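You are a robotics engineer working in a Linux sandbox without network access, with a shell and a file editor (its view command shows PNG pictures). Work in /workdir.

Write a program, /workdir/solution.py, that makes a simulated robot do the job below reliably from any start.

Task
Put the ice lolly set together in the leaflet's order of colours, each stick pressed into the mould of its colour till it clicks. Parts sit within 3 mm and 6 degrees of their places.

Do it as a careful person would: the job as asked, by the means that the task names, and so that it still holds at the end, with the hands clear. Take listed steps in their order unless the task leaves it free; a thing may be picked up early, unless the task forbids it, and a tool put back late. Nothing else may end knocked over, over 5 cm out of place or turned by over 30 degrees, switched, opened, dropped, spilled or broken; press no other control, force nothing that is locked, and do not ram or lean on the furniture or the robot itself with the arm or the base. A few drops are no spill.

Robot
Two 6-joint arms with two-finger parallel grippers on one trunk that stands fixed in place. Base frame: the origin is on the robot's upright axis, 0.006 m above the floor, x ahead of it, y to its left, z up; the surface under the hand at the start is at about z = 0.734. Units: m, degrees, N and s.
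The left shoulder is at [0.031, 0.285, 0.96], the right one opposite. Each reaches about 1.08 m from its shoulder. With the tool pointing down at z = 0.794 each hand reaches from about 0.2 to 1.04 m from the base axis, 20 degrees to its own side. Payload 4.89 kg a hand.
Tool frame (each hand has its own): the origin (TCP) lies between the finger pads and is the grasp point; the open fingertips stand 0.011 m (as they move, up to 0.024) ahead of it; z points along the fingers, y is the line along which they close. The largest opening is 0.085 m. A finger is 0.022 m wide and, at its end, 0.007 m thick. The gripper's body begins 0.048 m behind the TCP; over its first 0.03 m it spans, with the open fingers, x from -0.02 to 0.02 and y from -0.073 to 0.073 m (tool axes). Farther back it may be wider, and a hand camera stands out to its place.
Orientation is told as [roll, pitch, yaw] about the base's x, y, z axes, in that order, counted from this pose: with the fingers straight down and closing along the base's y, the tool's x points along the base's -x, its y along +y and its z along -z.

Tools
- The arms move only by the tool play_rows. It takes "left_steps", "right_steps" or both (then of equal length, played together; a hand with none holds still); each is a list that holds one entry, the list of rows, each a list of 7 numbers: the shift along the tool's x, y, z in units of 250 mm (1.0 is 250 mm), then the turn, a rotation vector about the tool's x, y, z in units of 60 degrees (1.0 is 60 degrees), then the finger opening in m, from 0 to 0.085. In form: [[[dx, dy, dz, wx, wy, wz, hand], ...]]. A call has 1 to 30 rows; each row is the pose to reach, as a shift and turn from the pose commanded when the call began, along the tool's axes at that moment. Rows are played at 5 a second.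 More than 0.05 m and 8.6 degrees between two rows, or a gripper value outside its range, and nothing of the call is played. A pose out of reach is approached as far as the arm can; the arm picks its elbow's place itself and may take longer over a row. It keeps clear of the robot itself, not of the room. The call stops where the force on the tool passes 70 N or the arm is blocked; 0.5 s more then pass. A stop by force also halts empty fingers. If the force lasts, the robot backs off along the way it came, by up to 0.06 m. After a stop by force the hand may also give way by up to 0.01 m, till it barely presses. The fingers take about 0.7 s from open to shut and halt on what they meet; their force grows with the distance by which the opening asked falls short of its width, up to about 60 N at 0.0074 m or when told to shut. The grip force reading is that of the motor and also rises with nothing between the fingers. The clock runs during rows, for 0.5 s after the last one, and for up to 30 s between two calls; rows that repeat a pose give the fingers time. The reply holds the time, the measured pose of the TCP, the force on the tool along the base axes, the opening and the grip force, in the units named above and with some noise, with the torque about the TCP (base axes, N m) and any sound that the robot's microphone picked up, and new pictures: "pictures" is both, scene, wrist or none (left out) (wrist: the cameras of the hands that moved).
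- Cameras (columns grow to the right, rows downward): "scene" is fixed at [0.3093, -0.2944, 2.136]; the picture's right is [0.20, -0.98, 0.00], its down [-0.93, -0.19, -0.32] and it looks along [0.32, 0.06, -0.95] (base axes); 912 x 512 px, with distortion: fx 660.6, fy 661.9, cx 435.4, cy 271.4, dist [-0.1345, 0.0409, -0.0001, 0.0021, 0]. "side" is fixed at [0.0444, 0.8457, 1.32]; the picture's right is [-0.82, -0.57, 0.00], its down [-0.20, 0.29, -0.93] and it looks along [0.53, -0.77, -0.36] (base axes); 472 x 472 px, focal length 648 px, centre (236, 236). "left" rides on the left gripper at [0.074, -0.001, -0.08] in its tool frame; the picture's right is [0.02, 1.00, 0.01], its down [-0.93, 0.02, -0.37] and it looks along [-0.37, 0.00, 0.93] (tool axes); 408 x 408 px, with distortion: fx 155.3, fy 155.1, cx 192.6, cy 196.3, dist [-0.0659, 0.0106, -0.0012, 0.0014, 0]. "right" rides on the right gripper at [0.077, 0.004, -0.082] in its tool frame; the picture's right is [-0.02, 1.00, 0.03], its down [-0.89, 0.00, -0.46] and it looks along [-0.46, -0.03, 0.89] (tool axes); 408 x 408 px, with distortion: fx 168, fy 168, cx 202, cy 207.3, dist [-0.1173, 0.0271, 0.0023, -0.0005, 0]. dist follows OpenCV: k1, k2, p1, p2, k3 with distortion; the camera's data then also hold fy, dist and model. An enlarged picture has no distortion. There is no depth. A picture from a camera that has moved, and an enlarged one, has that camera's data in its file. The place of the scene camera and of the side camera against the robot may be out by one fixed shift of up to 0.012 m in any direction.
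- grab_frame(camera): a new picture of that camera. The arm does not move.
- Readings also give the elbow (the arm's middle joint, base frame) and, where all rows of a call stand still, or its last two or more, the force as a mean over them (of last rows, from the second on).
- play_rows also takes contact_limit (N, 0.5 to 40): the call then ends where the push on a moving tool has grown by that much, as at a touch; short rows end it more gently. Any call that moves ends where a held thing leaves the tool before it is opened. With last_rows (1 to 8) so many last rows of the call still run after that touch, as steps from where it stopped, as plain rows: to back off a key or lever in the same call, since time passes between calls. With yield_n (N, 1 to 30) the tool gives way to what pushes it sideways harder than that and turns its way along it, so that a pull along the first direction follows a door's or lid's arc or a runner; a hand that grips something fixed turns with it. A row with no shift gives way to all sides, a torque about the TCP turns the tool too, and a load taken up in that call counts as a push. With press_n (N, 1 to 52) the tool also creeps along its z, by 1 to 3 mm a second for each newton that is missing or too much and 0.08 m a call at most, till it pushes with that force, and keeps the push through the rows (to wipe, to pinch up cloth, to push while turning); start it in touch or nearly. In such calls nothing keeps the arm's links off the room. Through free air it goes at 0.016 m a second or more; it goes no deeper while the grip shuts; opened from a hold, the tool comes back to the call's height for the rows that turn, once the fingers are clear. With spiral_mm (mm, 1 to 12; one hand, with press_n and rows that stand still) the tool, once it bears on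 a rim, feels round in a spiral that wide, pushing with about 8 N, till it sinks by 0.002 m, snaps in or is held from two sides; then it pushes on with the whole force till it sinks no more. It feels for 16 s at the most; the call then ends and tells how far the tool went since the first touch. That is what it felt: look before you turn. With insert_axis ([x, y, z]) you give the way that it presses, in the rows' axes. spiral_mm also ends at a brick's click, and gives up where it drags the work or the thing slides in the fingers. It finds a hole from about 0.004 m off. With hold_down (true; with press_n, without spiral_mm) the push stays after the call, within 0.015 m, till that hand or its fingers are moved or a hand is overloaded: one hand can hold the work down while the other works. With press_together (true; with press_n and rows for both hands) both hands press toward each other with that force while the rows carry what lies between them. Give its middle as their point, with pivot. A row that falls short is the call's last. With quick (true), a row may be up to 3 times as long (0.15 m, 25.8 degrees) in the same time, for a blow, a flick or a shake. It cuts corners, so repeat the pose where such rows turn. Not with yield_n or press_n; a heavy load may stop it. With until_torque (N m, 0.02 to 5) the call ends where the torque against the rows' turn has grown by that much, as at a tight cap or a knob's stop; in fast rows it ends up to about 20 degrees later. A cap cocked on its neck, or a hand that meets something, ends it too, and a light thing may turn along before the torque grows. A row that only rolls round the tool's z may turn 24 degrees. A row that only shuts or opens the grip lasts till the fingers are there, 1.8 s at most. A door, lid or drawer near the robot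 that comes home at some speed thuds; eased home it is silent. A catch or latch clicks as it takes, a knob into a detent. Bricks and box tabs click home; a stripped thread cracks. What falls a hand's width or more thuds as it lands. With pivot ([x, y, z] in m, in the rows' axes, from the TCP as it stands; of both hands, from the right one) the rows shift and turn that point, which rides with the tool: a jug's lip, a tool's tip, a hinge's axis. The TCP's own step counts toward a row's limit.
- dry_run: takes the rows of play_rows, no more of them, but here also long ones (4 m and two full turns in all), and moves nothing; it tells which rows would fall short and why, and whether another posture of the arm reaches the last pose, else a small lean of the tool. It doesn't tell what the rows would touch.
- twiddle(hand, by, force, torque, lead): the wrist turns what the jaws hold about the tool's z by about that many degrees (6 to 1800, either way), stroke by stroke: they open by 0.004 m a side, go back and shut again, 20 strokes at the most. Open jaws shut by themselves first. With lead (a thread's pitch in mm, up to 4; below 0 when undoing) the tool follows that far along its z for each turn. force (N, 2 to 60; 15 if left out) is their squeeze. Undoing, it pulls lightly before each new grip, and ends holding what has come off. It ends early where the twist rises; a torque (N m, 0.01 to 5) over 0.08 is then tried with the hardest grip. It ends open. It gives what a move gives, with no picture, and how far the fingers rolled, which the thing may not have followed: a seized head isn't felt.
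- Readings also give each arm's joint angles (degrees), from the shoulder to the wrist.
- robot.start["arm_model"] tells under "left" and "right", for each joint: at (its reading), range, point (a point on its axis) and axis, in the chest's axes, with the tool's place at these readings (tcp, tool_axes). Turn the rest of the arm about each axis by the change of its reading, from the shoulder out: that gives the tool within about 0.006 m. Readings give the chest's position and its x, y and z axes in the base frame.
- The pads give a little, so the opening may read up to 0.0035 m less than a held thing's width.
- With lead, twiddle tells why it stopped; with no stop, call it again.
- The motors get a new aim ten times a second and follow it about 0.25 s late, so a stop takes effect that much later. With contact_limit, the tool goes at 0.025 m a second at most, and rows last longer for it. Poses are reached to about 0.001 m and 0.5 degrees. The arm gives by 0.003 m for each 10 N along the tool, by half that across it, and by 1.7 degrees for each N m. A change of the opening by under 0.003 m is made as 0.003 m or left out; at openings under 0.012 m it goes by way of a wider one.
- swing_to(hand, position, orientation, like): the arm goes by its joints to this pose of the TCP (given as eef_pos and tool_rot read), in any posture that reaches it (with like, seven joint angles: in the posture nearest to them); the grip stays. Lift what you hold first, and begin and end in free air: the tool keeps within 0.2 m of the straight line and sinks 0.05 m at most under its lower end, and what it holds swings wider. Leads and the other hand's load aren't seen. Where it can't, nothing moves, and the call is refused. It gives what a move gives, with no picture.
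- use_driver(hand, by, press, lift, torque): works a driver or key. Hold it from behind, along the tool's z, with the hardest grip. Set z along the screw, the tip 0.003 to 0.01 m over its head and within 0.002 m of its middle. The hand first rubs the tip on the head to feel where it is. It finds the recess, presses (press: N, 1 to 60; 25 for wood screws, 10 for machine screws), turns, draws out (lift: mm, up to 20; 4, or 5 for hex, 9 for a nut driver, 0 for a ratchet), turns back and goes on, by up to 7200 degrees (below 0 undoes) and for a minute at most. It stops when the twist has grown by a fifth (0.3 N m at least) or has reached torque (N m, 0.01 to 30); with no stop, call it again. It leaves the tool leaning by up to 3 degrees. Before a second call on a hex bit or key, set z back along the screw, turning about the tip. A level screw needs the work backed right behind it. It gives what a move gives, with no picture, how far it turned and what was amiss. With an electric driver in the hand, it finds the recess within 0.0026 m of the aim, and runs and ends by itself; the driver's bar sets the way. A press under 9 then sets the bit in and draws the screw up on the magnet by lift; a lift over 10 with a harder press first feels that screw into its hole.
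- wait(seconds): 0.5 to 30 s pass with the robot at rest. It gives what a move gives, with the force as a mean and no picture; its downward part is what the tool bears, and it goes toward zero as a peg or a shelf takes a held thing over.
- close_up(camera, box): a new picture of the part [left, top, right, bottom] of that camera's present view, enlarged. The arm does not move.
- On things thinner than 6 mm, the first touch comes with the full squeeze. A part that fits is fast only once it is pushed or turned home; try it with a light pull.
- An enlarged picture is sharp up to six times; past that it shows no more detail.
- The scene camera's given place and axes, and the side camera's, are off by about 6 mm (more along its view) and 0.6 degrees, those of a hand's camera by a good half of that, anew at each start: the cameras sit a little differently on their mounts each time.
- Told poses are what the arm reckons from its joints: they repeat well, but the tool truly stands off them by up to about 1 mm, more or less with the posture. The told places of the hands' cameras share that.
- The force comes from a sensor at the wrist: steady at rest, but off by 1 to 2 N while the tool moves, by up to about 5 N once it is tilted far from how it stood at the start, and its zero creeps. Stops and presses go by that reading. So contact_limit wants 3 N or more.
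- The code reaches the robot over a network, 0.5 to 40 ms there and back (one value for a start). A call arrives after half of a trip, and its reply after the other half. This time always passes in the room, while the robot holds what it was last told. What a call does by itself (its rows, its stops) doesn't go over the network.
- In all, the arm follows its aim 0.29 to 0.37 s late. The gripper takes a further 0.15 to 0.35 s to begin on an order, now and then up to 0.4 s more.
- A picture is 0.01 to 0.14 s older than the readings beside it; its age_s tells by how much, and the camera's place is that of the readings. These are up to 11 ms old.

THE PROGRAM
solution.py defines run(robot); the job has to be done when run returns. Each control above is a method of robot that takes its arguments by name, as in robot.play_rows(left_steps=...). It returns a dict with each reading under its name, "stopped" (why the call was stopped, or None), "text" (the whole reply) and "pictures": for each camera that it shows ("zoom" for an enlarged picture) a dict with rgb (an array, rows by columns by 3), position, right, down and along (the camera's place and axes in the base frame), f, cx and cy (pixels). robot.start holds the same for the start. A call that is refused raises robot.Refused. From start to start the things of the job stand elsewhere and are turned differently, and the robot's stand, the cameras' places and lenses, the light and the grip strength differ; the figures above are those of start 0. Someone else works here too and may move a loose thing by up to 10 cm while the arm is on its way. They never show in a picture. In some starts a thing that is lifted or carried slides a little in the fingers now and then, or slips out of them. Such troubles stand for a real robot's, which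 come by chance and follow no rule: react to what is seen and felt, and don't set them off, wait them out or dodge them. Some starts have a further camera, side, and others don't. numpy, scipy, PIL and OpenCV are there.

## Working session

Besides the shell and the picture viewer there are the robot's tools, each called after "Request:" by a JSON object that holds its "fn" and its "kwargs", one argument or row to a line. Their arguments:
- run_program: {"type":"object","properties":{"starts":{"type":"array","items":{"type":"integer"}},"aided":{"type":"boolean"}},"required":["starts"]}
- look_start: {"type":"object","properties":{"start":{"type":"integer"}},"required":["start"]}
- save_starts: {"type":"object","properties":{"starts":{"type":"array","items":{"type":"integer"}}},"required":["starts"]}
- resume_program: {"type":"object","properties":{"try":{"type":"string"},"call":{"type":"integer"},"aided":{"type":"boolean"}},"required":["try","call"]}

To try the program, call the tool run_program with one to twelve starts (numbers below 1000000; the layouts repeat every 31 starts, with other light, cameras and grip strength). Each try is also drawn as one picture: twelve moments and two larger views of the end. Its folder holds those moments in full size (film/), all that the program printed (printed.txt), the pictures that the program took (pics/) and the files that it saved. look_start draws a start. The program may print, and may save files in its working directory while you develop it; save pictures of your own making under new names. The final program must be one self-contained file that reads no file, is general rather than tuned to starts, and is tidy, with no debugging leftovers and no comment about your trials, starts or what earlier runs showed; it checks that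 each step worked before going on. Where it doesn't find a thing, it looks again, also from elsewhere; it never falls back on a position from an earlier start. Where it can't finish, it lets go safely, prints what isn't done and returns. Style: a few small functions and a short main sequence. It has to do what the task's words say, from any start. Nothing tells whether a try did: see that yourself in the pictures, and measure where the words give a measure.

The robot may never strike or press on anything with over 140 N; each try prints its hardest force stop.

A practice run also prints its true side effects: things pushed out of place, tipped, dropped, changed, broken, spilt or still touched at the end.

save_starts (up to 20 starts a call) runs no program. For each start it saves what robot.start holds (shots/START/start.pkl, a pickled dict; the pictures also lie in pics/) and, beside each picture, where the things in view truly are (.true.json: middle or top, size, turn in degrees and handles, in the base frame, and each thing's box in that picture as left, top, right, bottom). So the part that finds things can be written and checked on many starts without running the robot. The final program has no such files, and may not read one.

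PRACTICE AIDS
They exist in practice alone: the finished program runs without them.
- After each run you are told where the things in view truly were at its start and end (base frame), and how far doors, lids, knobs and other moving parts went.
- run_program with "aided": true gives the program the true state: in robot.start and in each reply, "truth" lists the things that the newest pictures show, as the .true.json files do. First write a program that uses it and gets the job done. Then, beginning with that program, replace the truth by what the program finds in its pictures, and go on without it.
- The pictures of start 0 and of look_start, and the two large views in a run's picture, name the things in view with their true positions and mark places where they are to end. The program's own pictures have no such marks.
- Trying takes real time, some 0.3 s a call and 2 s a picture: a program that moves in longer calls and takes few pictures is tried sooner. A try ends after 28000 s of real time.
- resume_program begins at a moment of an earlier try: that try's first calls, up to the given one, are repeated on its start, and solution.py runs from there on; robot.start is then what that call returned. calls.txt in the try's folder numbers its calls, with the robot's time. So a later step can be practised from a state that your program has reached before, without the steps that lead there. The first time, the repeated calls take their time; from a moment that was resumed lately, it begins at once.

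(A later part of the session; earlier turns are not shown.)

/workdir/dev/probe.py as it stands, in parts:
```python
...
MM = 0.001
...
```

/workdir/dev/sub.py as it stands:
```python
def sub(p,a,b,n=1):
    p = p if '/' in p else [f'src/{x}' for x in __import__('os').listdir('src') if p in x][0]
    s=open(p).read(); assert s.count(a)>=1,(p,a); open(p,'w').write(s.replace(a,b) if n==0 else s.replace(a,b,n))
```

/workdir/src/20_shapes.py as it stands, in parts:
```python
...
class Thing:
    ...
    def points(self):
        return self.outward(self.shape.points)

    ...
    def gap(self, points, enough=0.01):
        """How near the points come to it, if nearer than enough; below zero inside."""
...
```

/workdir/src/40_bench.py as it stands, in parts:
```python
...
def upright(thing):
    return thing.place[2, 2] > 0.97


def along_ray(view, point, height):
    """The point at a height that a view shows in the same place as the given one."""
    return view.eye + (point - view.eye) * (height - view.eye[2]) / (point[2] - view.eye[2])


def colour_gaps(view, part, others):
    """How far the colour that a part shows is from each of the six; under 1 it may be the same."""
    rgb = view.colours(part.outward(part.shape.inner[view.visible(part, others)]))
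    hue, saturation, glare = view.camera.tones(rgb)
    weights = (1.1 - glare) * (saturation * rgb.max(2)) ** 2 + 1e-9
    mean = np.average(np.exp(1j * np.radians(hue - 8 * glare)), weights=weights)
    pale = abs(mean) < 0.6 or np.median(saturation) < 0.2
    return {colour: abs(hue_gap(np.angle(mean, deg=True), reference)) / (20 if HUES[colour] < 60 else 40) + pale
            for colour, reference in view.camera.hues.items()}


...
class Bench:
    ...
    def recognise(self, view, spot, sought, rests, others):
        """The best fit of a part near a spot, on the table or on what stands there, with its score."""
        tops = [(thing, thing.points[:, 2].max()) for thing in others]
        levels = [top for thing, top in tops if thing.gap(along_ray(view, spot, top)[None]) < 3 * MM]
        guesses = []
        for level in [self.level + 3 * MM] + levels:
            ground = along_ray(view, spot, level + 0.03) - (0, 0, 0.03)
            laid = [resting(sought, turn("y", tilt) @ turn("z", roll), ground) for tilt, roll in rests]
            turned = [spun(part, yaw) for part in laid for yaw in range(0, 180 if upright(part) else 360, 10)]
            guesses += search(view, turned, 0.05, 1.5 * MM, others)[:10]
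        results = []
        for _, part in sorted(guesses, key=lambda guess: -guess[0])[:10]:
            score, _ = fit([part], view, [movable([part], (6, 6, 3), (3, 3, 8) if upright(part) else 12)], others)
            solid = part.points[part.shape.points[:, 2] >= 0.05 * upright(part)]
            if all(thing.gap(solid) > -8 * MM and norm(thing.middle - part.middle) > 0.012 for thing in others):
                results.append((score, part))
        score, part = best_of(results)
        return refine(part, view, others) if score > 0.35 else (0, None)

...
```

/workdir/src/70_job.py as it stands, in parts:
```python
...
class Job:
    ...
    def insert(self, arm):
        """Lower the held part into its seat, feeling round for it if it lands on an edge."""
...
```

```bash
cd /workdir && cat src/70_*.py; cat dev/debug.py; cat dev/build.sh
```

```text
# ---------------------------------------------------------------- the job

def offset(part, seat):
    """How far a part's top is from where it would be on its seat, in the seat's axes."""
    top = (0, 0, part.shape.highs[:, 2].max())
    return (part.outward(top) - part.at(seat).outward(top)) @ seat[:3, :3]


class Job:
    def __init__(self, robot):
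        self.arms = [Arm(robot, side) for side in MIRRORS]
        self.scene, self.bench = Camera(robot, "scene"), Bench(level=0.74)
        self.shunned = []

    def other(self, arm):
        return self.arms[arm is self.arms[0]]

    def obstacles(self, arm):
        return self.bench.obstacles() + [gripper(self.other(arm).place, self.other(arm).width)]

    def move(self, arm, goal):
        arm.travel(goal, self.obstacles(arm))

    def park(self, *arms):
        for arm in arms:
            self.move(arm, arm.home)

    # ------------------------------------------------------------ looking

    def aim(self, arm, point, distance, roll=0):
        """Bring an open hand's camera to look down at a point from a distance."""
        self.park(self.other(arm))
        toward = point - MIRRORS[arm.side][:3, :3] @ SHOULDER
        heading, sight = np.degrees(np.arctan2(toward[1], toward[0])), (arm.camera.mount @ shift(z=distance))[:3, 3]
        for lean in range(0, 60, 5):
            place = pose(point) @ turn("z", heading) @ turn("y", -lean) @ turn("z", roll) @ DOWN @ pose(-sight)
            if strain(arm.side, place) < 0.5 and clearance(gripper(place, WIDE_OPEN), self.obstacles(arm), 0.02) > 0.015:
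                arm.opening = WIDE_OPEN
                return self.move(arm, place)
        raise Trouble(f"the {arm.side} camera can't be brought to look there")

    def overviews(self):
        """Whole pictures of the table: from the scene camera, then from the hands."""
        yield self.scene.overview()
        for arm, (x, y) in itertools.product(self.arms, [(0.85, 0.15), (0.6, 0.15), (0.8, 0.55)]):
            self.aim(arm, np.array([x, y * MIRRORS[arm.side][1, 1], self.bench.level]), 0.45)
            yield arm.camera.overview()

    def find_fixtures(self):
        """Find the large things that are not known. Gives their matches."""
        bench, matches = self.bench, []
        for overview in self.overviews():
            for kind in [kind for kind in FIXTURES if kind not in bench.things]:
                if found := bench.find_fixture(overview, kind):
                    thing, view = found
                    bench.things[kind], bench.size = thing, bench.size or thing.size
                    matches += settle(view, thing, bench.besides(thing), 0.004, 0.01)[2]
                    if "board" in kind:
                        balance(view, thing)
            if all(kind in bench.things for kind in FIXTURES):
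                return matches
        raise Trouble(f"the {bench.missing()[0]} is not to be seen")

    def sight_pads(self, arm):
        """The score and matches of a hand's own finger pads, whose place is known, in its camera."""
        view = arm.camera.look(apply(arm.place, np.array([0, 0, -0.008])), 0.07)
        view.fingers = []
        known = Thing("pads", arm.place, shape=Shape(pads(arm.width / MM), spacing=1.0))
        score, matches = best_of(fit([trial], view, [movable([trial], 5, 0.5, view.place)], [], (1.5, 1, 1, 0.7, 0.7))
                                 for trial in scan(view, known, 0.013))
        return score, [found._replace(thing=known) for found in matches or ()]

    def calibrate(self):
        """Find the large things in all cameras, and so the cameras' errors, the table and the set's size."""
        bench = self.bench = Bench(self.bench.level)
        self.park(*self.arms)
        matches, freedoms = self.find_fixtures(), [mounting(self.scene, 15, 1)]
        for arm, own in zip(self.arms, (["mould board", "rack"], ["stick board"])):
            sightings = []
            for kinds, roll in ((own, 0), (["stand"], -45), (["stand"], 45)):
                middle = bench.things[kinds[0]].middle
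                self.aim(arm, middle, 0.33, roll)
                view = arm.camera.look(middle, 0.21)
                for thing in map(bench.things.get, kinds):
                    _, seen, _ = settle(view, thing, bench.besides(thing), 0.05, 0.05)
                    matches += fit([seen], view, [movable([seen], 10, 2), resizable([seen], 0.03)], [])[1]
                    if "board" in thing.kind:
                        balance(view, seen)
                freedoms.append(standpoint(view, 0.6, 0.1))
                sightings.append(self.sight_pads(arm))
            matches += best_of(sightings)[1]
            freedoms.append(mounting(arm.camera, 4, 0.5))
        matches = [m._replace(thing=bench.things.get(m.thing.kind, m.thing)) for m in matches]
        leaflet, kit = bench.things["leaflet"], bench.besides(bench.things["leaflet"])
        for thing in kit:
            thing.size = bench.size
        freedoms += [movable([thing], (40, 40, 0), (0, 0, 5)) for thing in bench.besides()]
        freedoms += [movable([bench.things["rack"]], (0, 0, 4), 2), movable(bench.besides(), (0, 0, 20), 0),
                     resizable(kit, 0.03), resizable([leaflet], 0.03), movable([leaflet], 0, 3)]
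        adjust(freedoms, (60, 40, 20, 10, 5, 3, 2, 1.5, 1, 1), lambda reach: matches)
        if any(agreement([found], 1.5 * MM) < (0.25 if "board" in found.thing.kind else 0.42) for found in matches):
            raise Trouble("the cameras disagree about where things stand")
        bench.level, bench.size, bench.size_doubt = bench.things["stand"].place[2, 3], kit[0].size, 0

    def read_leaflet(self):
        """Read the order of the colours, with the scene camera or else with a hand's."""
        bench, arm = self.bench, self.arms[1]
        bench.order = read_order(self.scene, bench.things["leaflet"])
        if not bench.order:
            self.aim(arm, bench.things["leaflet"].outward((0.15, 0.06, 0)), 0.35)
            bench.order = read_order(arm.camera, bench.things["leaflet"])
            self.park(arm)
        if not bench.order:
            raise Trouble("the leaflet can't be read")
        for camera in [self.scene] + [arm.camera for arm in self.arms]:
            camera.hues = bench.order

    def survey(self, needed):
        """With the hands out of the way, check on all things and search for those that are gone."""
        bench = self.bench
        self.park(*self.arms)
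        for thing in bench.besides(*bench.built):
            if not bench.follow(self.scene, thing):
                if thing.kind == "stand":
                    self.find_assembly(self.overviews())
                else:
                    del bench.things[str(thing)]
        self.find_fixtures()
        self.park(*self.arms)
        if not bench.order:
            self.read_leaflet()
        for overview in self.overviews() if bench.missing() else ():
            bench.find_parts(overview)
            if needed in bench.things:
                break
        if needed not in bench.things:
            raise Trouble(f"the {needed} is not to be seen")

    def find_again(self, name):
        """Search for a part anew, unless it is in its seat, and see from close by how it lies."""
        bench = self.bench
        if name in bench.things and not self.entered(bench.things[name]):
            del bench.things[name]
        self.survey(name)
        part = bench.things[name]
        arm = self.arms[int(part.middle[1] < 0)]
        self.aim(arm, part.middle, 0.25)
        bench.follow(arm.camera, part)

    def find_assembly(self, overviews):
        """Find the stand, with what is built on it, after it was moved."""
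        bench, before, lead = self.bench, self.bench.things["stand"].place, self.bench.assembly()[:2][-1]
        for overview in overviews:
            for _, guess in search(overview, [spun(lead, yaw) for yaw in range(-60, 61, 3)], 0.2, 3 * MM)[:6:2]:
                bench.move_stand(guess.place @ inv(lead.place) @ before)
                if bench.follow(overview.camera, bench.things["stand"]):
                    return
                bench.move_stand(before)
        raise Trouble("the stand is not to be seen")

    def look_at_held(self, arm):
        """See how the held part sits between the fingers, unless they hide it."""
        part, results = arm.part, []
        view = arm.camera.look(part.middle, part.shape.radius + 0.01)
        pivot = arm.place @ shift(z=fingertip(arm.width) - 0.01)
        slips = (np.eye(4), turn("y", -10), turn("y", 10), shift(-0.005), shift(0.005), shift(z=0.007))
        for slip, roll in itertools.product(slips, {0, arm.grasp.skew}):
            trial = part.at(pivot @ slip @ inv(pivot) @ part.place @ turn("z", roll))
            freedoms = [movable([trial], (4, 0.4, 4), (1.5, 10, 1.5), pivot),
                        movable([trial], 0, (0, 0, arm.grasp.skew / 3), trial.place)]
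            results.append((fit([trial], view, freedoms, self.bench.besides(part))[0] - 0.03 * bool(results), trial))
        score, seen = best_of(results)
        if score > 0.4:
            part.place, arm.grasp = seen.place, arm.grasp._replace(hold=inv(seen.place) @ arm.place)

    # ------------------------------------------------------------ handling

    def approach(self, arm, place):
        """Bring the open hand to where it sees what it is to grip at a pose."""
        for back in (0.07, 0.09, 0.11, 0.14, 0.18):
            if clearance(gripper(place @ shift(z=-back), WIDE_OPEN), self.obstacles(arm), 0.016) > 0.015:
                break
        if clearance(gripper(arm.place, WIDE_OPEN), self.obstacles(arm), 0.01) < 5 * MM:
            arm.slide(arm.place @ shift(z=-0.05))
        arm.opening = WIDE_OPEN
        self.move(arm, place @ shift(z=-back))
        if arm.width < WIDE_OPEN - 5 * MM:
            arm.play([arm.place] * 3)

    def grip(self, arm, part, grasp):
        place = part.place @ grasp.hold
        arm.opening = grasp.width + 2 * finger_room(place, grasp.width, self.obstacles(arm))[1]
        arm.trace(arm.line(place @ shift(z=-norm((place - arm.place)[:3, 3]))))
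        if arm.width > arm.opening + 4 * MM:
            arm.play([arm.place] * 2)
        arm.slide(place @ shift(z=-0.035))
        if arm.feel(place, 6) and norm((place - arm.place)[:3, 3]) > 2.5 * MM:
            arm.slide(arm.place @ shift(z=-0.06))
            raise Trouble(f"the fingers met something on the way to the {part}")
        arm.close_on(part, grasp)

    def pick(self, part):
        """Take a part up from where it lies. Gives the arm that holds it."""
        arm, grasp = plan_pick(self.bench, self.arms, part, self.shunned)
        for _ in range(3):
            self.park(self.other(arm))
            self.approach(arm, part.place @ grasp.hold)
            planned = arm, part.place @ grasp.hold
            if not self.bench.follow(arm.camera, part):
                self.shunned.append(grasp)
                raise Trouble(f"the {part} is not where it was")
            arm, grasp = plan_pick(self.bench, self.arms, part, self.shunned)
            if arm is planned[0] and rows_between(planned[1], part.place @ grasp.hold, 0.01) < 2:
                self.shunned.append(grasp)
                self.grip(arm, part, grasp)
                self.shunned.pop()
                return arm
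        raise Trouble(f"the {part} looks different from each side")

    def lift(self, arm):
        aside = plan_lift(self.bench, arm)
        if aside.any():
            arm.slide(pose(aside) @ arm.place, 0.008)
        arm.slide(shift(z=0.07) @ arm.place, 0.012)

    def hand_over(self, giver):
        """Pass the held part to the other hand, which takes its other end. Gives that arm."""
        taker, part = self.other(giver), giver.part
        grasp, place = plan_hand_over(self.bench, giver, taker)
        self.move(giver, place @ giver.grasp.hold)
        self.look_at_held(giver)
        self.approach(taker, part.place @ grasp.hold)
        view = taker.camera.look(part.middle, 0.07)
        score, seen = refine(part, view, [gripper(giver.place, giver.width)])
        if score < 0.5:
            raise Trouble(f"the {part} is not seen in the other hand")
        part.place = seen.place
        self.grip(taker, part, grasp)
        giver.let_go()
        self.park(giver)
        return taker

    def can_seat(self, arm):
        """Whether the held part is better seated as it is held than after further hand-overs."""
        cost = best_seating(self.bench, arm.side, arm.part, [arm.grasp])[0]
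        best = best_seating(self.bench, arm.side, arm.part, grasps(arm.part.kind, self.bench.size))[0]
        return cost < best + 2.5 * HAND_OVER_COST or arm.part.kind == "rack"

    def hover(self, arm):
        """Bring the held part over its seat, looking at both. Gives the seat."""
        bench, part = self.bench, arm.part
        _, choice = best_seating(bench, arm.side, part, [arm.grasp])
        if not choice:
            raise Trouble(f"the {part} can't be seated as it is held")
        way_round, aside = inv(bench.seat(part)) @ choice[1], 0.11 * (part.kind == "rack")
        lookouts = [choice[1] @ shift(0, y, HOVER[part.kind] + aside / 3) @ arm.grasp.hold for y in (-aside, aside)]
        self.move(arm, min(lookouts, key=lambda place: norm((place - arm.home)[:3, 3])))
        self.look_at_held(arm)
        view = arm.camera.look(part.at(choice[1]).middle, 0.2 if part.kind == "rack" else 0.12)
        if not bench.follow_stand(view):
            self.move(arm, pose((0.58, arm.home[1, 3], bench.level + 0.2)) @ DOWN)
            self.find_assembly([self.scene.overview()])
            return None
        if part.kind == "stick":
            mould = bench.things[f"{part.colour} mould"]
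            fit([mould], view, [movable([mould], (0.5, 0.5, 0), (0, 0, 1))], bench.besides(mould), (2, 1.5, 1))
        return bench.seat(part) @ way_round

    def entered(self, part):
        x, y, z = offset(part, self.bench.seat(part))
        return norm((x, y)) < 8 * MM and -0.015 < z < ENTRY[part.kind] and upright(part)

    def insert(self, arm):
        """Lower the held part into its seat, feeling round for it if it lands on an edge."""
        part = arm.part
        for x, y in ((0, 0), (0, 0), (0, 0), (1, 0), (-1, 0), (0, 1), (0, -1)):
            if (seat := self.hover(arm)) is not None:
                place = seat @ shift(1.5 * MM * x, 1.5 * MM * y) @ arm.grasp.hold
                self.move(arm, shift(z=HOVER[part.kind] - 5 * MM) @ place)
                arm.feel(shift(z=-4 * MM) @ place, 5)
                if self.entered(part):
                    return
                arm.slide(shift(z=HOVER[part.kind]) @ place, 0.015)
        raise Trouble(f"the {part} does not go in")

    def press(self, arm):
        """Press the held part home, harder whenever it stalls. A stick is home when it clicks."""
        def home():
            return arm.clicked if part.kind == "stick" else offset(part, self.bench.seat(part))[2] < 2 * MM

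        part, force = arm.part, 25
        if not home():
            while force <= 52 and not home():
                force += 9 if arm.push_down(force) < 3 * MM else 0
            arm.push_down(6)

    def clear_seat(self, part):
        """Move away the loose parts that lie where this one belongs."""
        bench = self.bench
        for other in bench.besides(part, *bench.built):
            if other.kind in RESTS and clearance(part.at(bench.seat(part)), [other], MM) < 0:
                arm = self.pick(other)
                self.lift(arm)
                self.set_down(arm)

    def put_in(self, name):
        """Take a part to its seat and make sure that it sits there."""
        bench, part = self.bench, self.bench.things[name]
        self.clear_seat(part)
        arm = self.pick(part)
        if not self.entered(part):
            self.lift(arm)
            for _ in range(4):
                if not self.can_seat(arm):
                    arm = self.hand_over(arm)
            self.insert(arm)
        self.press(arm)
        arm.let_go(finger_room(arm.place, arm.width, bench.obstacles(part))[1] / (1 + (part.kind == "rack")))
        part.place = bench.seat(part)
        bench.built.append(part)
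        if not (arm.clicked or self.seen_seated(arm.camera, part)):
            bench.built.remove(part)
            raise Trouble(f"the {part} is not home")

    def seen_seated(self, camera, part):
        bench = self.bench
        view = camera.look(part.middle, 0.2 if part.kind == "rack" else 0.1)
        if not bench.follow_stand(view):
            return False
        seat = part.place = bench.seat(part)
        score, _ = fit([part], view, [movable([part], 2, 2)], bench.besides(part))
        if score < 0.45 or norm(offset(part, seat)) > 2.5 * MM:
            return False
        twist = twist_of(inv(seat) @ part.place)
        part.place = seat @ twisted(np.r_[offset(part, seat)[:2], 0, 0, 0, twist[5]])
        return True

    def set_down(self, arm):
        """Put what a hand holds on a free spot of the table."""
        bench, part = self.bench, arm.part
        spots = np.array([(x, y * MIRRORS[arm.side][1, 1], bench.level + 0.01)
                          for x in (0.6, 0.55, 0.5) for y in np.arange(0.05, 0.45, 0.05)])
        enough = part.shape.radius + 0.06
        spot = max(spots, key=lambda spot: min(thing.gap(spot[None], enough) for thing in bench.besides(part)))
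        place = pose(spot) @ DOWN
        place = shift(z=bench.level - part.at(place @ inv(arm.grasp.hold)).points[:, 2].min()) @ place
        self.park(self.other(arm))
        self.move(arm, shift(z=0.04) @ place)
        arm.feel(shift(z=-0.01) @ place, 4)
        arm.let_go(0.012)

    def free_hands(self):
        for arm in self.arms:
            if arm.part:
                self.set_down(arm)

    def attempt(self, what, step, recover, tries):
        """Try a step, with a recovery before each further try; True once it has worked."""
        for attempt in range(tries):
            try:
                if attempt:
                    self.free_hands()
                    recover()
                step()
                return True
            except Trouble as trouble:
                print(f"{what}: {trouble}")
        return False

    def install(self, name):
        def step():
            if name not in self.bench.things:
                self.survey(name)
            self.put_in(name)
        self.shunned = []
        return self.attempt(name, step, lambda: self.find_again(name), 6)


def run(robot):
    job = Job(robot)
    undone = ["rack"] + [f"{colour} {kind}" for kind in RESTS for colour in HUES]
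    if (job.attempt("calibration", job.calibrate, lambda: None, 4)
            and job.attempt("survey", lambda: job.survey("rack"), lambda: None, 3) and job.install("rack")):
        undone.remove("rack")
        for kind, colour in itertools.product(RESTS, job.bench.order):
            if kind == "stick" and f"{colour} mould" in undone:
                continue
            if job.install(f"{colour} {kind}"):
                undone.remove(f"{colour} {kind}")
            elif not job.attempt("survey", lambda: (job.free_hands(), job.survey("stand")), lambda: None, 2):
                break
    job.attempt("letting go", lambda: (job.free_hands(), job.park(*job.arms)), lambda: None, 3)
    print("Not done: " + ", ".join(undone) if undone else "The set is put together.")


# ================= debugging hooks (dev only)
import re, os, pickle, time, traceback
np.set_printoptions(precision=1, suppress=True, linewidth=200)
DBG = dict(n=0, t=0, truth=[], calls=0, last=None)
import builtins
def log(*a):
    with open('log.txt', 'a') as f: builtins.print(f"[{DBG['t']:.0f} #{DBG['calls']}]", *a, file=f)
def print(*a):
    log('!!', *a)
    if a[0].startswith(('Not done', 'The set', 'Trace')): builtins.print(a[0][-600:])
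def shot(view, things, others, text):
    k = 1.5 if view.raw.shape[1] < 500 else 1
    im = cv2.resize(np.uint8(view.raw * 255), None, fx=k, fy=k, interpolation=cv2.INTER_CUBIC)
    for t in things:
        sh = view.visible(t, [o for o in [*things, *others] if o is not t])
        for p in (view.project(t.outward(t.shape.points[sh])) + .5) * k - .5:
            cv2.circle(im, (int(p[0] * 16), int(p[1] * 16)), 10, (255, 0, 255) if t.colour not in ('purple', 'red') else (0, 255, 255), -1, cv2.LINE_AA, 4)
    if k == 1: im = im[:, 150:-150].copy()
    DBG['n'] += 1; text = f"{DBG['n']} {view.camera.name} {text}"
    cv2.putText(im, text, (3, 16), 0, 0.55, (0, 0, 0), 3); cv2.putText(im, text, (3, 16), 0, 0.55, (255, 255, 255), 1)
    cv2.imwrite(f"d{DBG['n']:03d}.jpg", im[..., ::-1]); return f"d{DBG['n']}"
def terr(t):
    c = [x for x in DBG['truth'] if x['name'].endswith(t.kind)]
    if not c: return ''
    x = min(c, key=lambda x: norm(x['centre'] - t.middle))
    return f"err {(t.middle - x['centre']) * 1000} tilt {np.degrees(np.arccos(min(1, t.place[2, 2]))):.0f}/{x['tilt']}"
class Spy:
    def __init__(s, r): s.r = r; s.start = r.start; s.Refused = r.Refused
    def __getattr__(s, n):
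        def f(**k):
            o = getattr(s.r, n)(**k); DBG['calls'] += 1; DBG['t'] = o.get('time', DBG['t']); DBG['last'] = o
            if o.get('truth'): DBG['truth'] = o['truth']
            if n == 'play_rows':
                side = 'left' if 'left_steps' in k else 'right'; F = np.array(o[side + '_wrist_force'])
                if o['stopped'] or o.get('heard') or norm(F) > 9 or 'press_n' in k:
                    log('  .', side, {a: b for a, b in k.items() if a in ('press_n', 'contact_limit')}, np.array(o[side + '_eef_pos']) * 1000, 'F', F, 'g', o[side + '_grip_width'], re.sub(r"stopped in row (\d+).*?: (the )?", r"r\1 ", o["stopped"] or "")[:26], o.get('heard') or '')
            return o
        return f
def wrap(owner, name, after=None, before=None):
    g = globals() if owner is None else None
    f = g[name] if g else getattr(owner, name)
    def w(*a, **k):
        s = before(*a) if before else None
        r = f(*a, **k)
        if after: after(r, s, *a)
        return r
    if g: g[name] = w
    else: setattr(owner, name, w)
def desc(g): return f"{'top' if g.top else 'low'} w{g.width * 1000:.0f} skew {g.skew} lean {slant(g.hold):.0f} cost {g.cost:.1f}"
wrap(Camera, 'close_up', lambda r, s, *a: DBG.update(view=r, best=0))
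wrap(None, 'fit', lambda r, s, *a: DBG.update(best=max(DBG['best'], r[0]), fit=r[0]))
wrap(None, 'adjust', lambda r, s, f, reaches, m: reaches[0] > 50 and log('cal', [(x.view.camera.name[0], x.thing.kind[:7], round(float(agreement([x], .0015)), 2)) for x in m(0)]))
wrap(Bench, 'find_fixture', lambda r, s, b, ov, kind: log('fixture', kind, bool(r), round(DBG['best'], 2), r and shot(DBG['view'], [r[0]], [], kind)))
wrap(Bench, 'name_parts', lambda r, s, b, found, cols: found and log('found', [(str(p), round(float(sc), 2), round(float(g[p.colour]), 1)) for sc, p, g in found]))
wrap(Bench, 'follow', lambda r, s, b, cam, t: (cam.arm or not r) and log('follow', cam.name, t, bool(r), round(DBG['best'], 2), 'moved', (t.middle - s) * 1000, terr(t), shot(DBG['view'], [t], b.besides(t), f'follow {t}')), lambda b, cam, t: t.middle)
wrap(Bench, 'follow_stand', lambda r, s, b, v: log(' stand', bool(r), round(DBG['best'], 2), 'moved', (b.things['stand'].middle - s) * 1000, shot(v, b.assembly(), b.besides(*b.assembly()), 'stand')), lambda b, v: b.things['stand'].middle)
wrap(None, 'plan_pick', lambda r, s, b, arms, p, sh: log('plan', p, r[0].side, desc(r[1]), 'slant %.0f' % slant(p.place @ r[1].hold), 'room', np.array(finger_room(p.place @ r[1].hold, r[1].width, b.obstacles())) * (1, 1000), '%.1fs' % (time.process_time() - s)), lambda *a: time.process_time())
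wrap(None, 'plan_hand_over', lambda r, s, b, g, t: log('hand over', desc(r[0]), 'slants %.0f %.0f' % (slant(r[1] @ g.grasp.hold), slant(r[1] @ r[0].hold)), '%.1fs' % (time.process_time() - s)), lambda *a: time.process_time())
wrap(Job, 'look_at_held', lambda r, s, j, arm: log(' held', round(DBG['best'], 2), 'slid', twist_of(inv(arm.grasp.hold) @ s) * ([1000] * 3 + [57.3] * 3), terr(arm.part), shot(DBG['view'], [arm.part], j.bench.besides(arm.part), 'held')), lambda j, arm: arm.grasp.hold)
wrap(Job, 'grip', lambda r, s, j, arm, p, g: log(' gripped %.1f/%.1f' % (arm.width * 1000, g.width * 1000)), lambda j, arm, p, g: j.other(arm).part and log(' taker sees', round(DBG['best'], 2), twist_of(inv(p.place) @ j.other(arm).place @ inv(j.other(arm).grasp.hold)) * ([1000] * 3 + [57.3] * 3), terr(p), shot(DBG['view'], [p], [gripper(j.other(arm).place, j.other(arm).width)], 'taker')))
wrap(Arm, 'feel', lambda r, s, arm, *a: arm.part and log(' feel', r, offset(arm.part, JOB[0].bench.seat(arm.part)) * 1000))
wrap(Job, 'press', lambda r, s, j, arm, *a: log(' press', arm.clicked, offset(arm.part, j.bench.seat(arm.part)) * 1000))
wrap(None, 'offset', lambda r, s, *a: DBG.update(off=r))
wrap(Job, 'seen_seated', lambda r, s, j, cam, p: log('SEATED' if r else 'NOT SEATED', p, round(DBG['fit'], 2), DBG['off'] * 1000, terr(p), shot(DBG['view'], [p], j.bench.besides(p), 'seated')))
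JOB = []
wrap(Job, '__init__', lambda r, s, j, *a: JOB.append(j))
def dump(j, name): pickle.dump(dict(level=j.bench.level, size=j.bench.size, order=j.bench.order, built=[str(t) for t in j.bench.built], things={k: (t.kind, t.place, t.size, t.colour) for k, t in j.bench.things.items()}, cams={c.name: (c.error, c.gains, c.mount) for c in [j.scene] + [a.camera for a in j.arms]}), open(name, 'wb'))
wrap(Job, 'survey', lambda r, s, j, *a: (log('surveyed, missing', j.bench.missing(), 'level %.4f size %.4f' % (j.bench.level, j.bench.size)), dump(j, f"bench{DBG['calls']:04d}.pkl")))
plain_run = run
def run(robot):
    try: plain_run(Spy(robot))
    except Exception: print(traceback.format_exc())
    log('cpu', time.process_time())
wrap(None, 'plan_lift', lambda r, s, *a: r.any() and log(' lift aside', r * 1000))
wrap(Job, 'set_down', lambda r, s, *a: log(' set down'))
#!/bin/bash
cd /workdir; cat src/*.py > solution.py; [ "$1" = dbg ] && cat dev/debug.py >> solution.py; python3 -c "import solution" && wc -l solution.py
```

```bash
cd /workdir && cat dev/t_parts.py dev/ld.py dev/sub.py dev/tr dev/lg; ls runs | tail -30; ls runs/021_start19 | head -20
```

```text
# replays the first find_parts of a run from its recorded close-ups
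from t_pads import *
import time
def replay(run,s,show=False):
    f=sorted(glob.glob(f'runs/{run}_start{s}/bench*'))[0]; n=int(f[-8:-4]); b,_=load(f); d=pickle.load(open(f,'rb'))
    n0=[int(re.search(r'#(\d+)',l)[1]) for l in open(f'runs/{run}_start{s}/log.txt') if '] cal [' in l][-1]
    cam=Camera.__new__(Camera); cam.error,cam.gains,_=d['cams']['scene']; cam.hues,cam.arm=b.order,None
    cl=[int(l.split()[0]) for l in open(f'runs/{run}_start{s}/calls.txt') if 'close_up' in l]
    V=[View(cam,pic(run,s,k)) for k in cl if n0<k<=n]; ov=min(V,key=lambda v:v.focal); Z=[v for v in V if v.focal>2500]
    b.things={k:t for k,t in b.things.items() if t.kind not in RESTS}; last=[]; ims=[]
    def look(p,r):
        v=min(Z,key=lambda v:norm(v.project(p)-np.array(v.raw.shape[1::-1])/2)); last[:]=[v]; return v
    cam.look=look; rec=b.recognise
    def r2(view,spot,sought,rests,others):
        sc,p=rec(view,spot,sought,rests,others)
        if show: print('  ',spot[:2],sought,len(rests),round(sc,2),p and ((p.middle*1000).round(),round(slant(p.place@DOWN)),round(min(colour_gaps(view,p,others).values()),1)))
        if p: p.view=view
        return sc,p
    b.recognise=r2; np_=b.name_parts
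    def n2(found,cols):
        np_(found,cols)
        for sc,p,g in found:
            if p not in b.things.values():
                print('   extra',p,round(sc,2),p.middle); c=np.int32(p.view.project(p.middle)); ims.append(cv2.getRectSubPix(np.ascontiguousarray(over(p.view,[p],1)),(400,400),(float(c[0]),float(c[1]))))
    b.name_parts=n2; t0=time.time(); b.find_parts(ov); print(run,s,b.missing(),round(time.time()-t0)); return ims,b,ov
if __name__=='__main__':
    ims=[]
    for a in sys.argv[1:]: ims+=replay(*a.rstrip('+').split('/'),a.endswith('+'))[0]
    if ims: cv2.imwrite('v/a.jpg',np.hstack(ims))
import sys, pickle, glob, types
sys.path.insert(0, '/workdir')
src = ''.join(open(f).read() for f in sorted(glob.glob('/workdir/src/*.py')))
exec(compile(src, 'src', 'exec'), globals())
np.set_printoptions(precision=2, suppress=True, linewidth=200)
def load(path):
    d = pickle.load(open(path, 'rb')); b = Bench(d['level']); b.size, b.order, b.size_doubt = d['size'], d['order'], 0
    b.things = {k: Thing(*v) for k, v in d['things'].items()}; b.built = [b.things[k] for k in d['built']]
    arms = []
    for side in MIRRORS:
        a = Arm.__new__(Arm); a.side = side; a.home = a.place = MIRRORS[side] @ HOME @ MIRRORS[side]; a.part = a.grasp = None; a.width = a.opening = WIDE_OPEN
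        a.camera = types.SimpleNamespace(mount=d['cams'][side][2]); arms.append(a)
    return b, arms
def sub(p,a,b,n=1):
    p = p if '/' in p else [f'src/{x}' for x in __import__('os').listdir('src') if p in x][0]
    s=open(p).read(); assert s.count(a)>=1,(p,a); open(p,'w').write(s.replace(a,b) if n==0 else s.replace(a,b,n))
#!/bin/bash
# trouble summary of a run
for d in /workdir/runs/$1_start*; do echo "== $(basename $d)"; grep -E '!!' $d/log.txt | grep -v "Not done\|The set" | sed -E 's/^\[[0-9]+ (#[0-9]+)\] !! (.*)$/\2\t\1/' | awk -F'\t' '{if($1==p){s=s" "$2}else{if(p)print "  "p,s;p=$1;s=$2}}END{if(p)print "  "p,s}' | cut -c1-150; done
#!/bin/bash
# lg RUN START FROM TO : log lines by call number
awk -v a=$3 -v b=$4 '{n=$2; gsub(/[#\]]/,"",n); if (n+0>=a && n+0<=b) print}' /workdir/runs/$1_start$2/log.txt | sed -E 's/stopped in row ([0-9]+) \([a-z ]+\): the (.{16}).*( snap| thud|$)/r\1 \2\3/; s/\{.contact_limit.: /{cl /; s/  +/ /g; s/\[ /[/g' | cut -c1-${5:-150}
018_start3
018_start4
018_start5
018_start6
018_start7
019_start1
019_start10
019_start11
019_start13
019_start15
019_start16
019_start28
019_start45
019_start5
019_start6
019_start8
019_start9
020_start9
021_start11
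021_start17
021_start18
021_start19
021_start20
021_start21
021_start22
021_start23
021_start24
021_start25
021_start26
021_start45
bench0065.pkl
bench0170.pkl
bench0225.pkl
bench0281.pkl
bench0342.pkl
bench0398.pkl
calls.txt
d001.jpg
d002.jpg
d003.jpg
d004.jpg
d005.jpg
d006.jpg
d007.jpg
d008.jpg
d009.jpg
d010.jpg
d011.jpg
d012.jpg
d013.jpg
```

```bash
cd /workdir && export OMP_NUM_THREADS=1 && time python3 dev/t_parts.py 019/5 019/6 021/19 2>&1 | cut -c1-400
```

```text
   extra blue stick 0.9 [ 0.73 -0.35  0.77]
019 5 ['yellow stick'] 11
019 6 [] 11
   extra blue stick 0.91 [ 0.92 -0.19  0.76]
   extra green stick 0.61 [ 0.74 -0.13  0.78]
021 19 ['orange stick'] 17
real	0m43.854s
user	0m43.042s
sys	0m0.628s
```

```bash
cd /workdir && export OMP_NUM_THREADS=1 && python3 dev/t_parts.py 019/5+ 021/19+ 2>&1 | cut -c1-200
```

```text
   [ 0.73 -0.36] blue mould 3 0 None
   [ 0.73 -0.36] blue stick 7 0.9 (array([ 734., -352.,  770.]), 107, np.float32(0.0))
   [0.87 0.31] purple mould 3 0.8 (array([852., 271., 799.]), 0, np.float32(0.2))
   [0.87 0.31] purple stick 7 0 None
   [0.78 0.31] blue mould 3 0.83 (array([769., 284., 799.]), 0, np.float32(0.1))
   [0.78 0.31] blue stick 7 0 None
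   [ 0.69 -0.21] green mould 3 0.35 (array([ 695., -241.,  775.]), 85, np.float32(0.6))
   [ 0.69 -0.21] green stick 7 0.84 (array([ 696., -198.,  770.]), 107, np.float32(0.0))
   [0.71 0.27] orange mould 3 0.82 (array([696., 235., 798.]), 0, np.float32(0.1))
   [0.71 0.27] orange stick 7 0.38 (array([700., 241., 799.]), 2, np.float32(0.1))
   [ 1.   -0.07] green mould 3 0.82 (array([978., -77., 796.]), 1, np.float32(0.3))
   [ 1.   -0.07] green stick 7 0.41 (array([982., -76., 800.]), 4, np.float32(0.2))
   [0.93 0.09] red mould 3 0.81 (array([902.,  70., 796.]), 0, np.float32(0.0))
   [0.93 0.09] red stick 7 0 None
   [0.98 0.34] yellow mould 3 0.83 (array([962., 305., 799.]), 0, np.float32(0.1))
   [0.98 0.34] yellow stick 7 0.36 (array([977., 323., 807.]), 105, np.float32(0.1))
   [ 0.88 -0.24] orange mould 3 0.45 (array([ 859., -240.,  794.]), 1, np.float32(0.1))
   [ 0.88 -0.24] orange stick 7 0.84 (array([ 870., -240.,  801.]), 0, np.float32(0.2))
   [ 0.96 -0.13] purple mould 3 0 None
   [ 0.96 -0.13] purple stick 7 0.87 (array([ 974., -166.,  769.]), 104, np.float32(0.1))
   [ 0.87 -0.32] red mould 3 0.46 (array([ 855., -313.,  795.]), 1, np.float32(0.1))
   [ 0.87 -0.32] red stick 7 0.89 (array([ 866., -315.,  803.]), 0, np.float32(0.1))
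   [ 0.72 -0.32] blue mould 3 0 None
   [ 0.72 -0.32] blue stick 7 0.71 (array([ 728., -348.,  799.]), 108, np.float32(0.0))
   extra blue stick 0.9 [ 0.73 -0.35  0.77]
019 5 ['yellow stick'] 11
   [0.72 0.36] blue mould 3 0.86 (array([709., 338., 792.]), 1, np.float32(0.0))
   [0.72 0.36] blue stick 7 0.38 (array([711., 344., 794.]), 1, np.float32(0.0))
   [0.61 0.51] purple mould 3 0.89 (array([627., 510., 759.]), 85, np.float32(0.0))
   [0.61 0.51] purple stick 7 0 None
   [ 0.92 -0.2 ] blue mould 3 0 None
   [ 0.92 -0.2 ] blue stick 7 0.91 (array([ 915., -193.,  764.]), 107, np.float32(0.0))
   [ 0.82 -0.2 ] purple mould 3 0.38 (array([ 824., -200.,  791.]), 1, np.float32(0.3))
   [ 0.82 -0.2 ] purple stick 7 0.85 (array([ 816., -197.,  765.]), 107, np.float32(0.1))
   [0.86 0.48] orange mould 3 0.83 (array([844., 445., 793.]), 1, np.float32(0.2))
   [0.86 0.48] orange stick 7 0 None
   [1.   0.52] red mould 3 0.87 (array([982., 469., 792.]), 1, np.float32(0.3))
   [1.   0.52] red stick 7 0.36 (array([1006.,  510.,  774.]), 102, np.float32(0.4))
   [0.77 0.47] green mould 3 0.83 (array([761., 435., 793.]), 1, np.float32(0.2))
   [0.77 0.47] green stick 7 0 None
   [ 0.74 -0.14] green mould 3 0 None
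   [ 0.74 -0.14] green stick 7 0.82 (array([ 746., -122.,  764.]), 107, np.float32(0.0))
   [0.85 0.04] yellow mould 3 0 None
   [0.85 0.04] yellow stick 7 0.9 (array([848.,  33., 772.]), 54, np.float32(0.1))
   [0.94 0.25] yellow mould 3 0.86 (array([943., 251., 792.]), 0, np.float32(0.0))
   [0.94 0.25] yellow stick 7 0.46 (array([947., 257., 794.]), 2, np.float32(0.1))
   [ 0.9  -0.06] orange mould 3 0 None
   [ 0.9  -0.06] orange stick 7 0 None
   [ 0.75 -0.1 ] green mould 3 0.36 (array([ 747., -117.,  791.]), 4, np.float32(0.0))
   [ 0.75 -0.1 ] green stick 7 0 None
   [ 0.75 -0.1 ] green mould 25 0 None
   [ 0.75 -0.1 ] green stick 25 0.61 (array([ 742., -128.,  783.]), 73, np.float32(0.0))
   [ 0.91 -0.13] red mould 3 0 None
   [ 0.91 -0.13] red stick 7 0.87 (array([ 903., -136.,  796.]), 1, np.float32(0.1))
   [0.89 0.59] orange mould 3 0 None
   [0.89 0.59] orange stick 7 0 None
   [ 0.88 -0.19] blue mould 3 0 None
   [ 0.88 -0.19] blue stick 7 0.77 (array([ 904., -196.,  794.]), 108, np.float32(0.0))
   extra blue stick 0.91 [ 0.92 -0.19  0.76]
   extra green stick 0.61 [ 0.74 -0.13  0.78]
021 19 ['orange stick'] 16
```

```bash
cd /workdir && export OMP_NUM_THREADS=1 && python3 - <<'E'
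import sys; sys.path.insert(0,'dev')
from sub import sub
sub('40_', """            solid = part.points[part.shape.points[:, 2] >= 0.05 * upright(part)]
            if all(thing.gap(solid) > -8 * MM and norm(thing.middle - part.middle) > 0.012 for thing in others):
                results.append((score, part))
""", """            if all(distinct(view, part, thing) for thing in others):
                results.append((score, part))
""")
sub('40_', '''def colour_gaps(''', '''def distinct(view, part, thing):
    """Whether a part found in a view neither runs through a known thing nor is that thing itself."""
    solid = part.points[part.shape.points[:, 2] >= 0.05 * upright(part)]
    middle = along_ray(view, part.middle, thing.middle[2]) if thing.kind == part.kind else part.middle
    return thing.gap(solid) > -8 * MM and norm(middle - thing.middle) > 0.012


def colour_gaps(''')
E
python3 dev/t_parts.py 019/5 021/19 2>&1 | cut -c1-200; grep -n "orange stick" runs/021_start19/log.txt | head -5 | cut -c1-220; head -c 1500 runs/021_start19/printed.txt
```

```text
019 5 [] 13
021 19 [] 20
10:[43 #65] surveyed, missing ['orange stick'] level 0.7442 size 1.0431
49:[141 #170] surveyed, missing ['orange stick'] level 0.7442 size 1.0431
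56:[184 #225] surveyed, missing ['orange stick'] level 0.7442 size 1.0431
63:[234 #281] surveyed, missing ['orange stick'] level 0.7442 size 1.0431
72:[284 #342] surveyed, missing ['orange stick'] level 0.7442 size 1.0431
Not done: rack, red mould, orange mould, yellow mould, green mould, blue mould, purple mould, red stick, orange stick, yellow stick, green stick, blue stick, purple stick
```

```bash
cd /workdir && export OMP_NUM_THREADS=1 && python3 dev/t_parts.py 021/19+ 2>&1 | cut -c1-200 | tail -14; dev/lg 021 19 60 175 170
```

```text
   [0.89 0.59] orange stick 7 0 None
   [ 0.88 -0.19] blue mould 3 0 None
   [ 0.88 -0.19] blue stick 7 0 None
   [0.78 0.73] orange mould 3 0 None
   [0.78 0.73] orange stick 7 0 None
   [0.84 0.66] orange mould 3 0 None
   [0.84 0.66] orange stick 7 0 None
   [0.88 0.59] red mould 3 0 None
   [0.88 0.59] red stick 7 0 None
   [0.86 0.7 ] orange mould 3 0 None
   [0.86 0.7 ] orange stick 7 0 None
   [ 0.89 -0.06] red mould 3 0 None
   [ 0.89 -0.06] red stick 7 0.9 (array([895., -61., 796.]), 1, np.float32(0.1))
021 19 [] 21
[43 #65] found [('blue mould', 0.86, 0.0), ('purple mould', 0.89, 0.0), ('orange mould', 0.83, 0.2), ('red mould', 0.87, 0.3), ('green mould', 0.83, 0.2), ('yellow mould'
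[43 #65] found [('blue stick', 0.91, 0.0), ('purple stick', 0.85, 0.1), ('green stick', 0.82, 0.0), ('yellow stick', 0.9, 0.1), ('green stick', 0.61, 0.0), ('red stick', 
[43 #65] surveyed, missing ['orange stick'] level 0.7442 size 1.0431
[43 #65] plan rack left top w61 skew 0 lean 0 cost 0.0 slant 1 room [0. 6.] 0.3s
[67 #67] follow left rack True 0.92 moved [0. 1.4 -1.1] err [0.3 -0.6 -0.1] tilt 0/0 d7
[67 #67] plan rack left top w61 skew 0 lean 0 cost 0.0 slant 0 room [0. 6.] 0.2s
[74 #71] gripped 60.7/60.5
[80 #74] held 0.77 slid [0.1 -0.1 1.5 0.2 -0.1 -0.1] err [-0.2 -0.2 -0.7] tilt 0/0 d8
[80 #75] stand True 0.77 moved [-1.3 -1.3 -0.2] d9
[83 #77] . left {cl 5} [788.3 161.6 848.9] F [0.8 -0.5 -0.3] g 0.0607 r5 force on the tool chang 
[83 #77] feel True [-0.7 -0.2 14.5]
[86 #80] held 0.75 slid [0.2 -0. -0.3 0.1 0. 0. ] err [0.3 -0.5 -1.3] tilt 0/0 d10
[86 #81] stand True 0.77 moved [-0. -0. -0.1] d11
[90 #83] . left {cl 5} [788.7 161.3 848.5] F [-0.3 0.9 -0.9] g 0.0607 r5 force on the tool chang 
[90 #83] feel True [-0.6 0.1 14.5]
[92 #86] held 0.76 slid [0.2 0.1 0.2 -0.2 -0. 0. ] err [0.5 0.1 -0.7] tilt 0/1 d12
[92 #87] stand True 0.79 moved [0.4 0.3 -0.1] d13
[96 #89] . left {cl 5} [788.9 161.1 848.5] F [-0.7 3.1 -1.4] g 0.0607 r5 force on the tool chang 
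[96 #89] feel True [-0.4 0. 14.4]
[99 #92] held 0.77 slid [-0.2 0.1 -0.1 -0.1 -0.2 0. ] err [0.5 -1. -0.4] tilt 0/0 d14
[99 #93] stand True 0.78 moved [0.2 -0.1 -0. ] d15
[102 #95] . left {cl 5} [789.3 158.9 849.8] F [-0.3 0.4 0.7] g 0.0607 r5 force on the tool chang 
[102 #95] feel True [2. 0.1 15.8]
[105 #98] held 0.74 slid [0.2 0.1 0.1 -0.1 0.1 0.1] err [0.2 -0.3 -0.6] tilt 0/0 d16
[105 #99] stand True 0.76 moved [-0.2 -0.1 -0.1] d17
[108 #101] . left {cl 5} [788.9 162.5 848.5] F [1.1 -2.3 -1.1] g 0.0607 r5 force on the tool chang 
[108 #101] feel True [-1.9 0.4 14.5]
[111 #104] held 0.76 slid [0. -0.1 -0.1 0.3 0. -0.1] err [0.8 -0.3 -0.9] tilt 0/0 d18
[111 #105] stand True 0.76 moved [0. 0.1 -0. ] d19
[114 #107] . left {cl 5} [789.9 160.2 852.9] F [0.3 0.6 -0.7] g 0.0607 r4 force on the tool chang 
[114 #107] feel True [0.6 1. 19. ]
[117 #110] held 0.76 slid [-0.2 0.1 2.7 -0.2 0. 0.2] err [0.6 -0.2 -0.5] tilt 1/1 d20
[117 #111] stand True 0.77 moved [-0. 0.1 -0. ] d21
[120 #113] . left {cl 5} [787.7 161.1 851.9] F [0.3 0.6 0.8] g 0.0607 r5 force on the tool chang 
[120 #113] feel True [-0.2 -1. 15.4]
[122 #114] !! rack: the rack does not go in
[129 #116] . left {cl 4} [549.9 50.2 761.1] F [0.5 0.2 1.3] g 0.0607 r13 force on the tool chan 
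[129 #116] feel True [83.2 -250.2 -75.4]
[132 #118] set down
[136 #122] stand True 0.69 moved [1. 1.3 -0.1] d22
[136 #137] fixture rack True 0.75 d23
[141 #170] surveyed, missing ['orange stick'] level 0.7442 size 1.0431
[170 #172] follow left rack True 0.86 moved [-0.2 4.4 -18.2] err [-0. -1.1 0.8] tilt 0/0 d24
[170 #172] plan rack left top w61 skew 0 lean 0 cost 0.6 slant 0 room [3.2 1.5] 2.1s
[178 #174] follow left rack True 0.96 moved [0.1 0.5 -0.9] err [0.1 -0.7 -0.1] tilt 0/0 d25
[178 #174] !! rack: no hand can get at the rack
```

Request:
{"fn": "look_start", "kwargs": {
  "start": 19
}}

```text
time: 0.0
left_eef_pos: [0.6527, 0.4554, 1.0042]
left_tool_rot: [-0.1, 0.0, 0.1]
left_wrist_force: [0.0, 0.0, 0.0]
left_torque: [0.0, 0.0, 0.0]
left_grip_width: 0.0851
left_grip_force: 0.1
left_joint angles: [-16.5, 14.6, 0.0, 94.0, 108.6, 89.9, -16.4]
left_elbow: [0.164, 0.4441, 1.371]
right_eef_pos: [0.4167, -0.556, 1.0622]
right_tool_rot: [0.1, 0.1, 0.0]
right_wrist_force: [0.0, 0.0, 0.0]
right_torque: [0.0, 0.0, 0.0]
right_grip_width: 0.0851
right_grip_force: 0.2
right_joint angles: [-41.5, -17.8, 0.0, 116.6, 98.8, 90.0, -41.5]
right_elbow: [-0.032, -0.3291, 1.365]
chest position: [-0.0001, 0.0001, 0.96]
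chest axes: [[1.0, 0.0005, 0.0], [-0.0005, 1.0, 0.0], [0.0, 0.0, 1.0]]
pictures: runs/022_start19/pics/000_scene.png, runs/022_start19/pics/000_right.png, runs/022_start19/pics/000_left.png, runs/022_start19/pics/000_side.png
```

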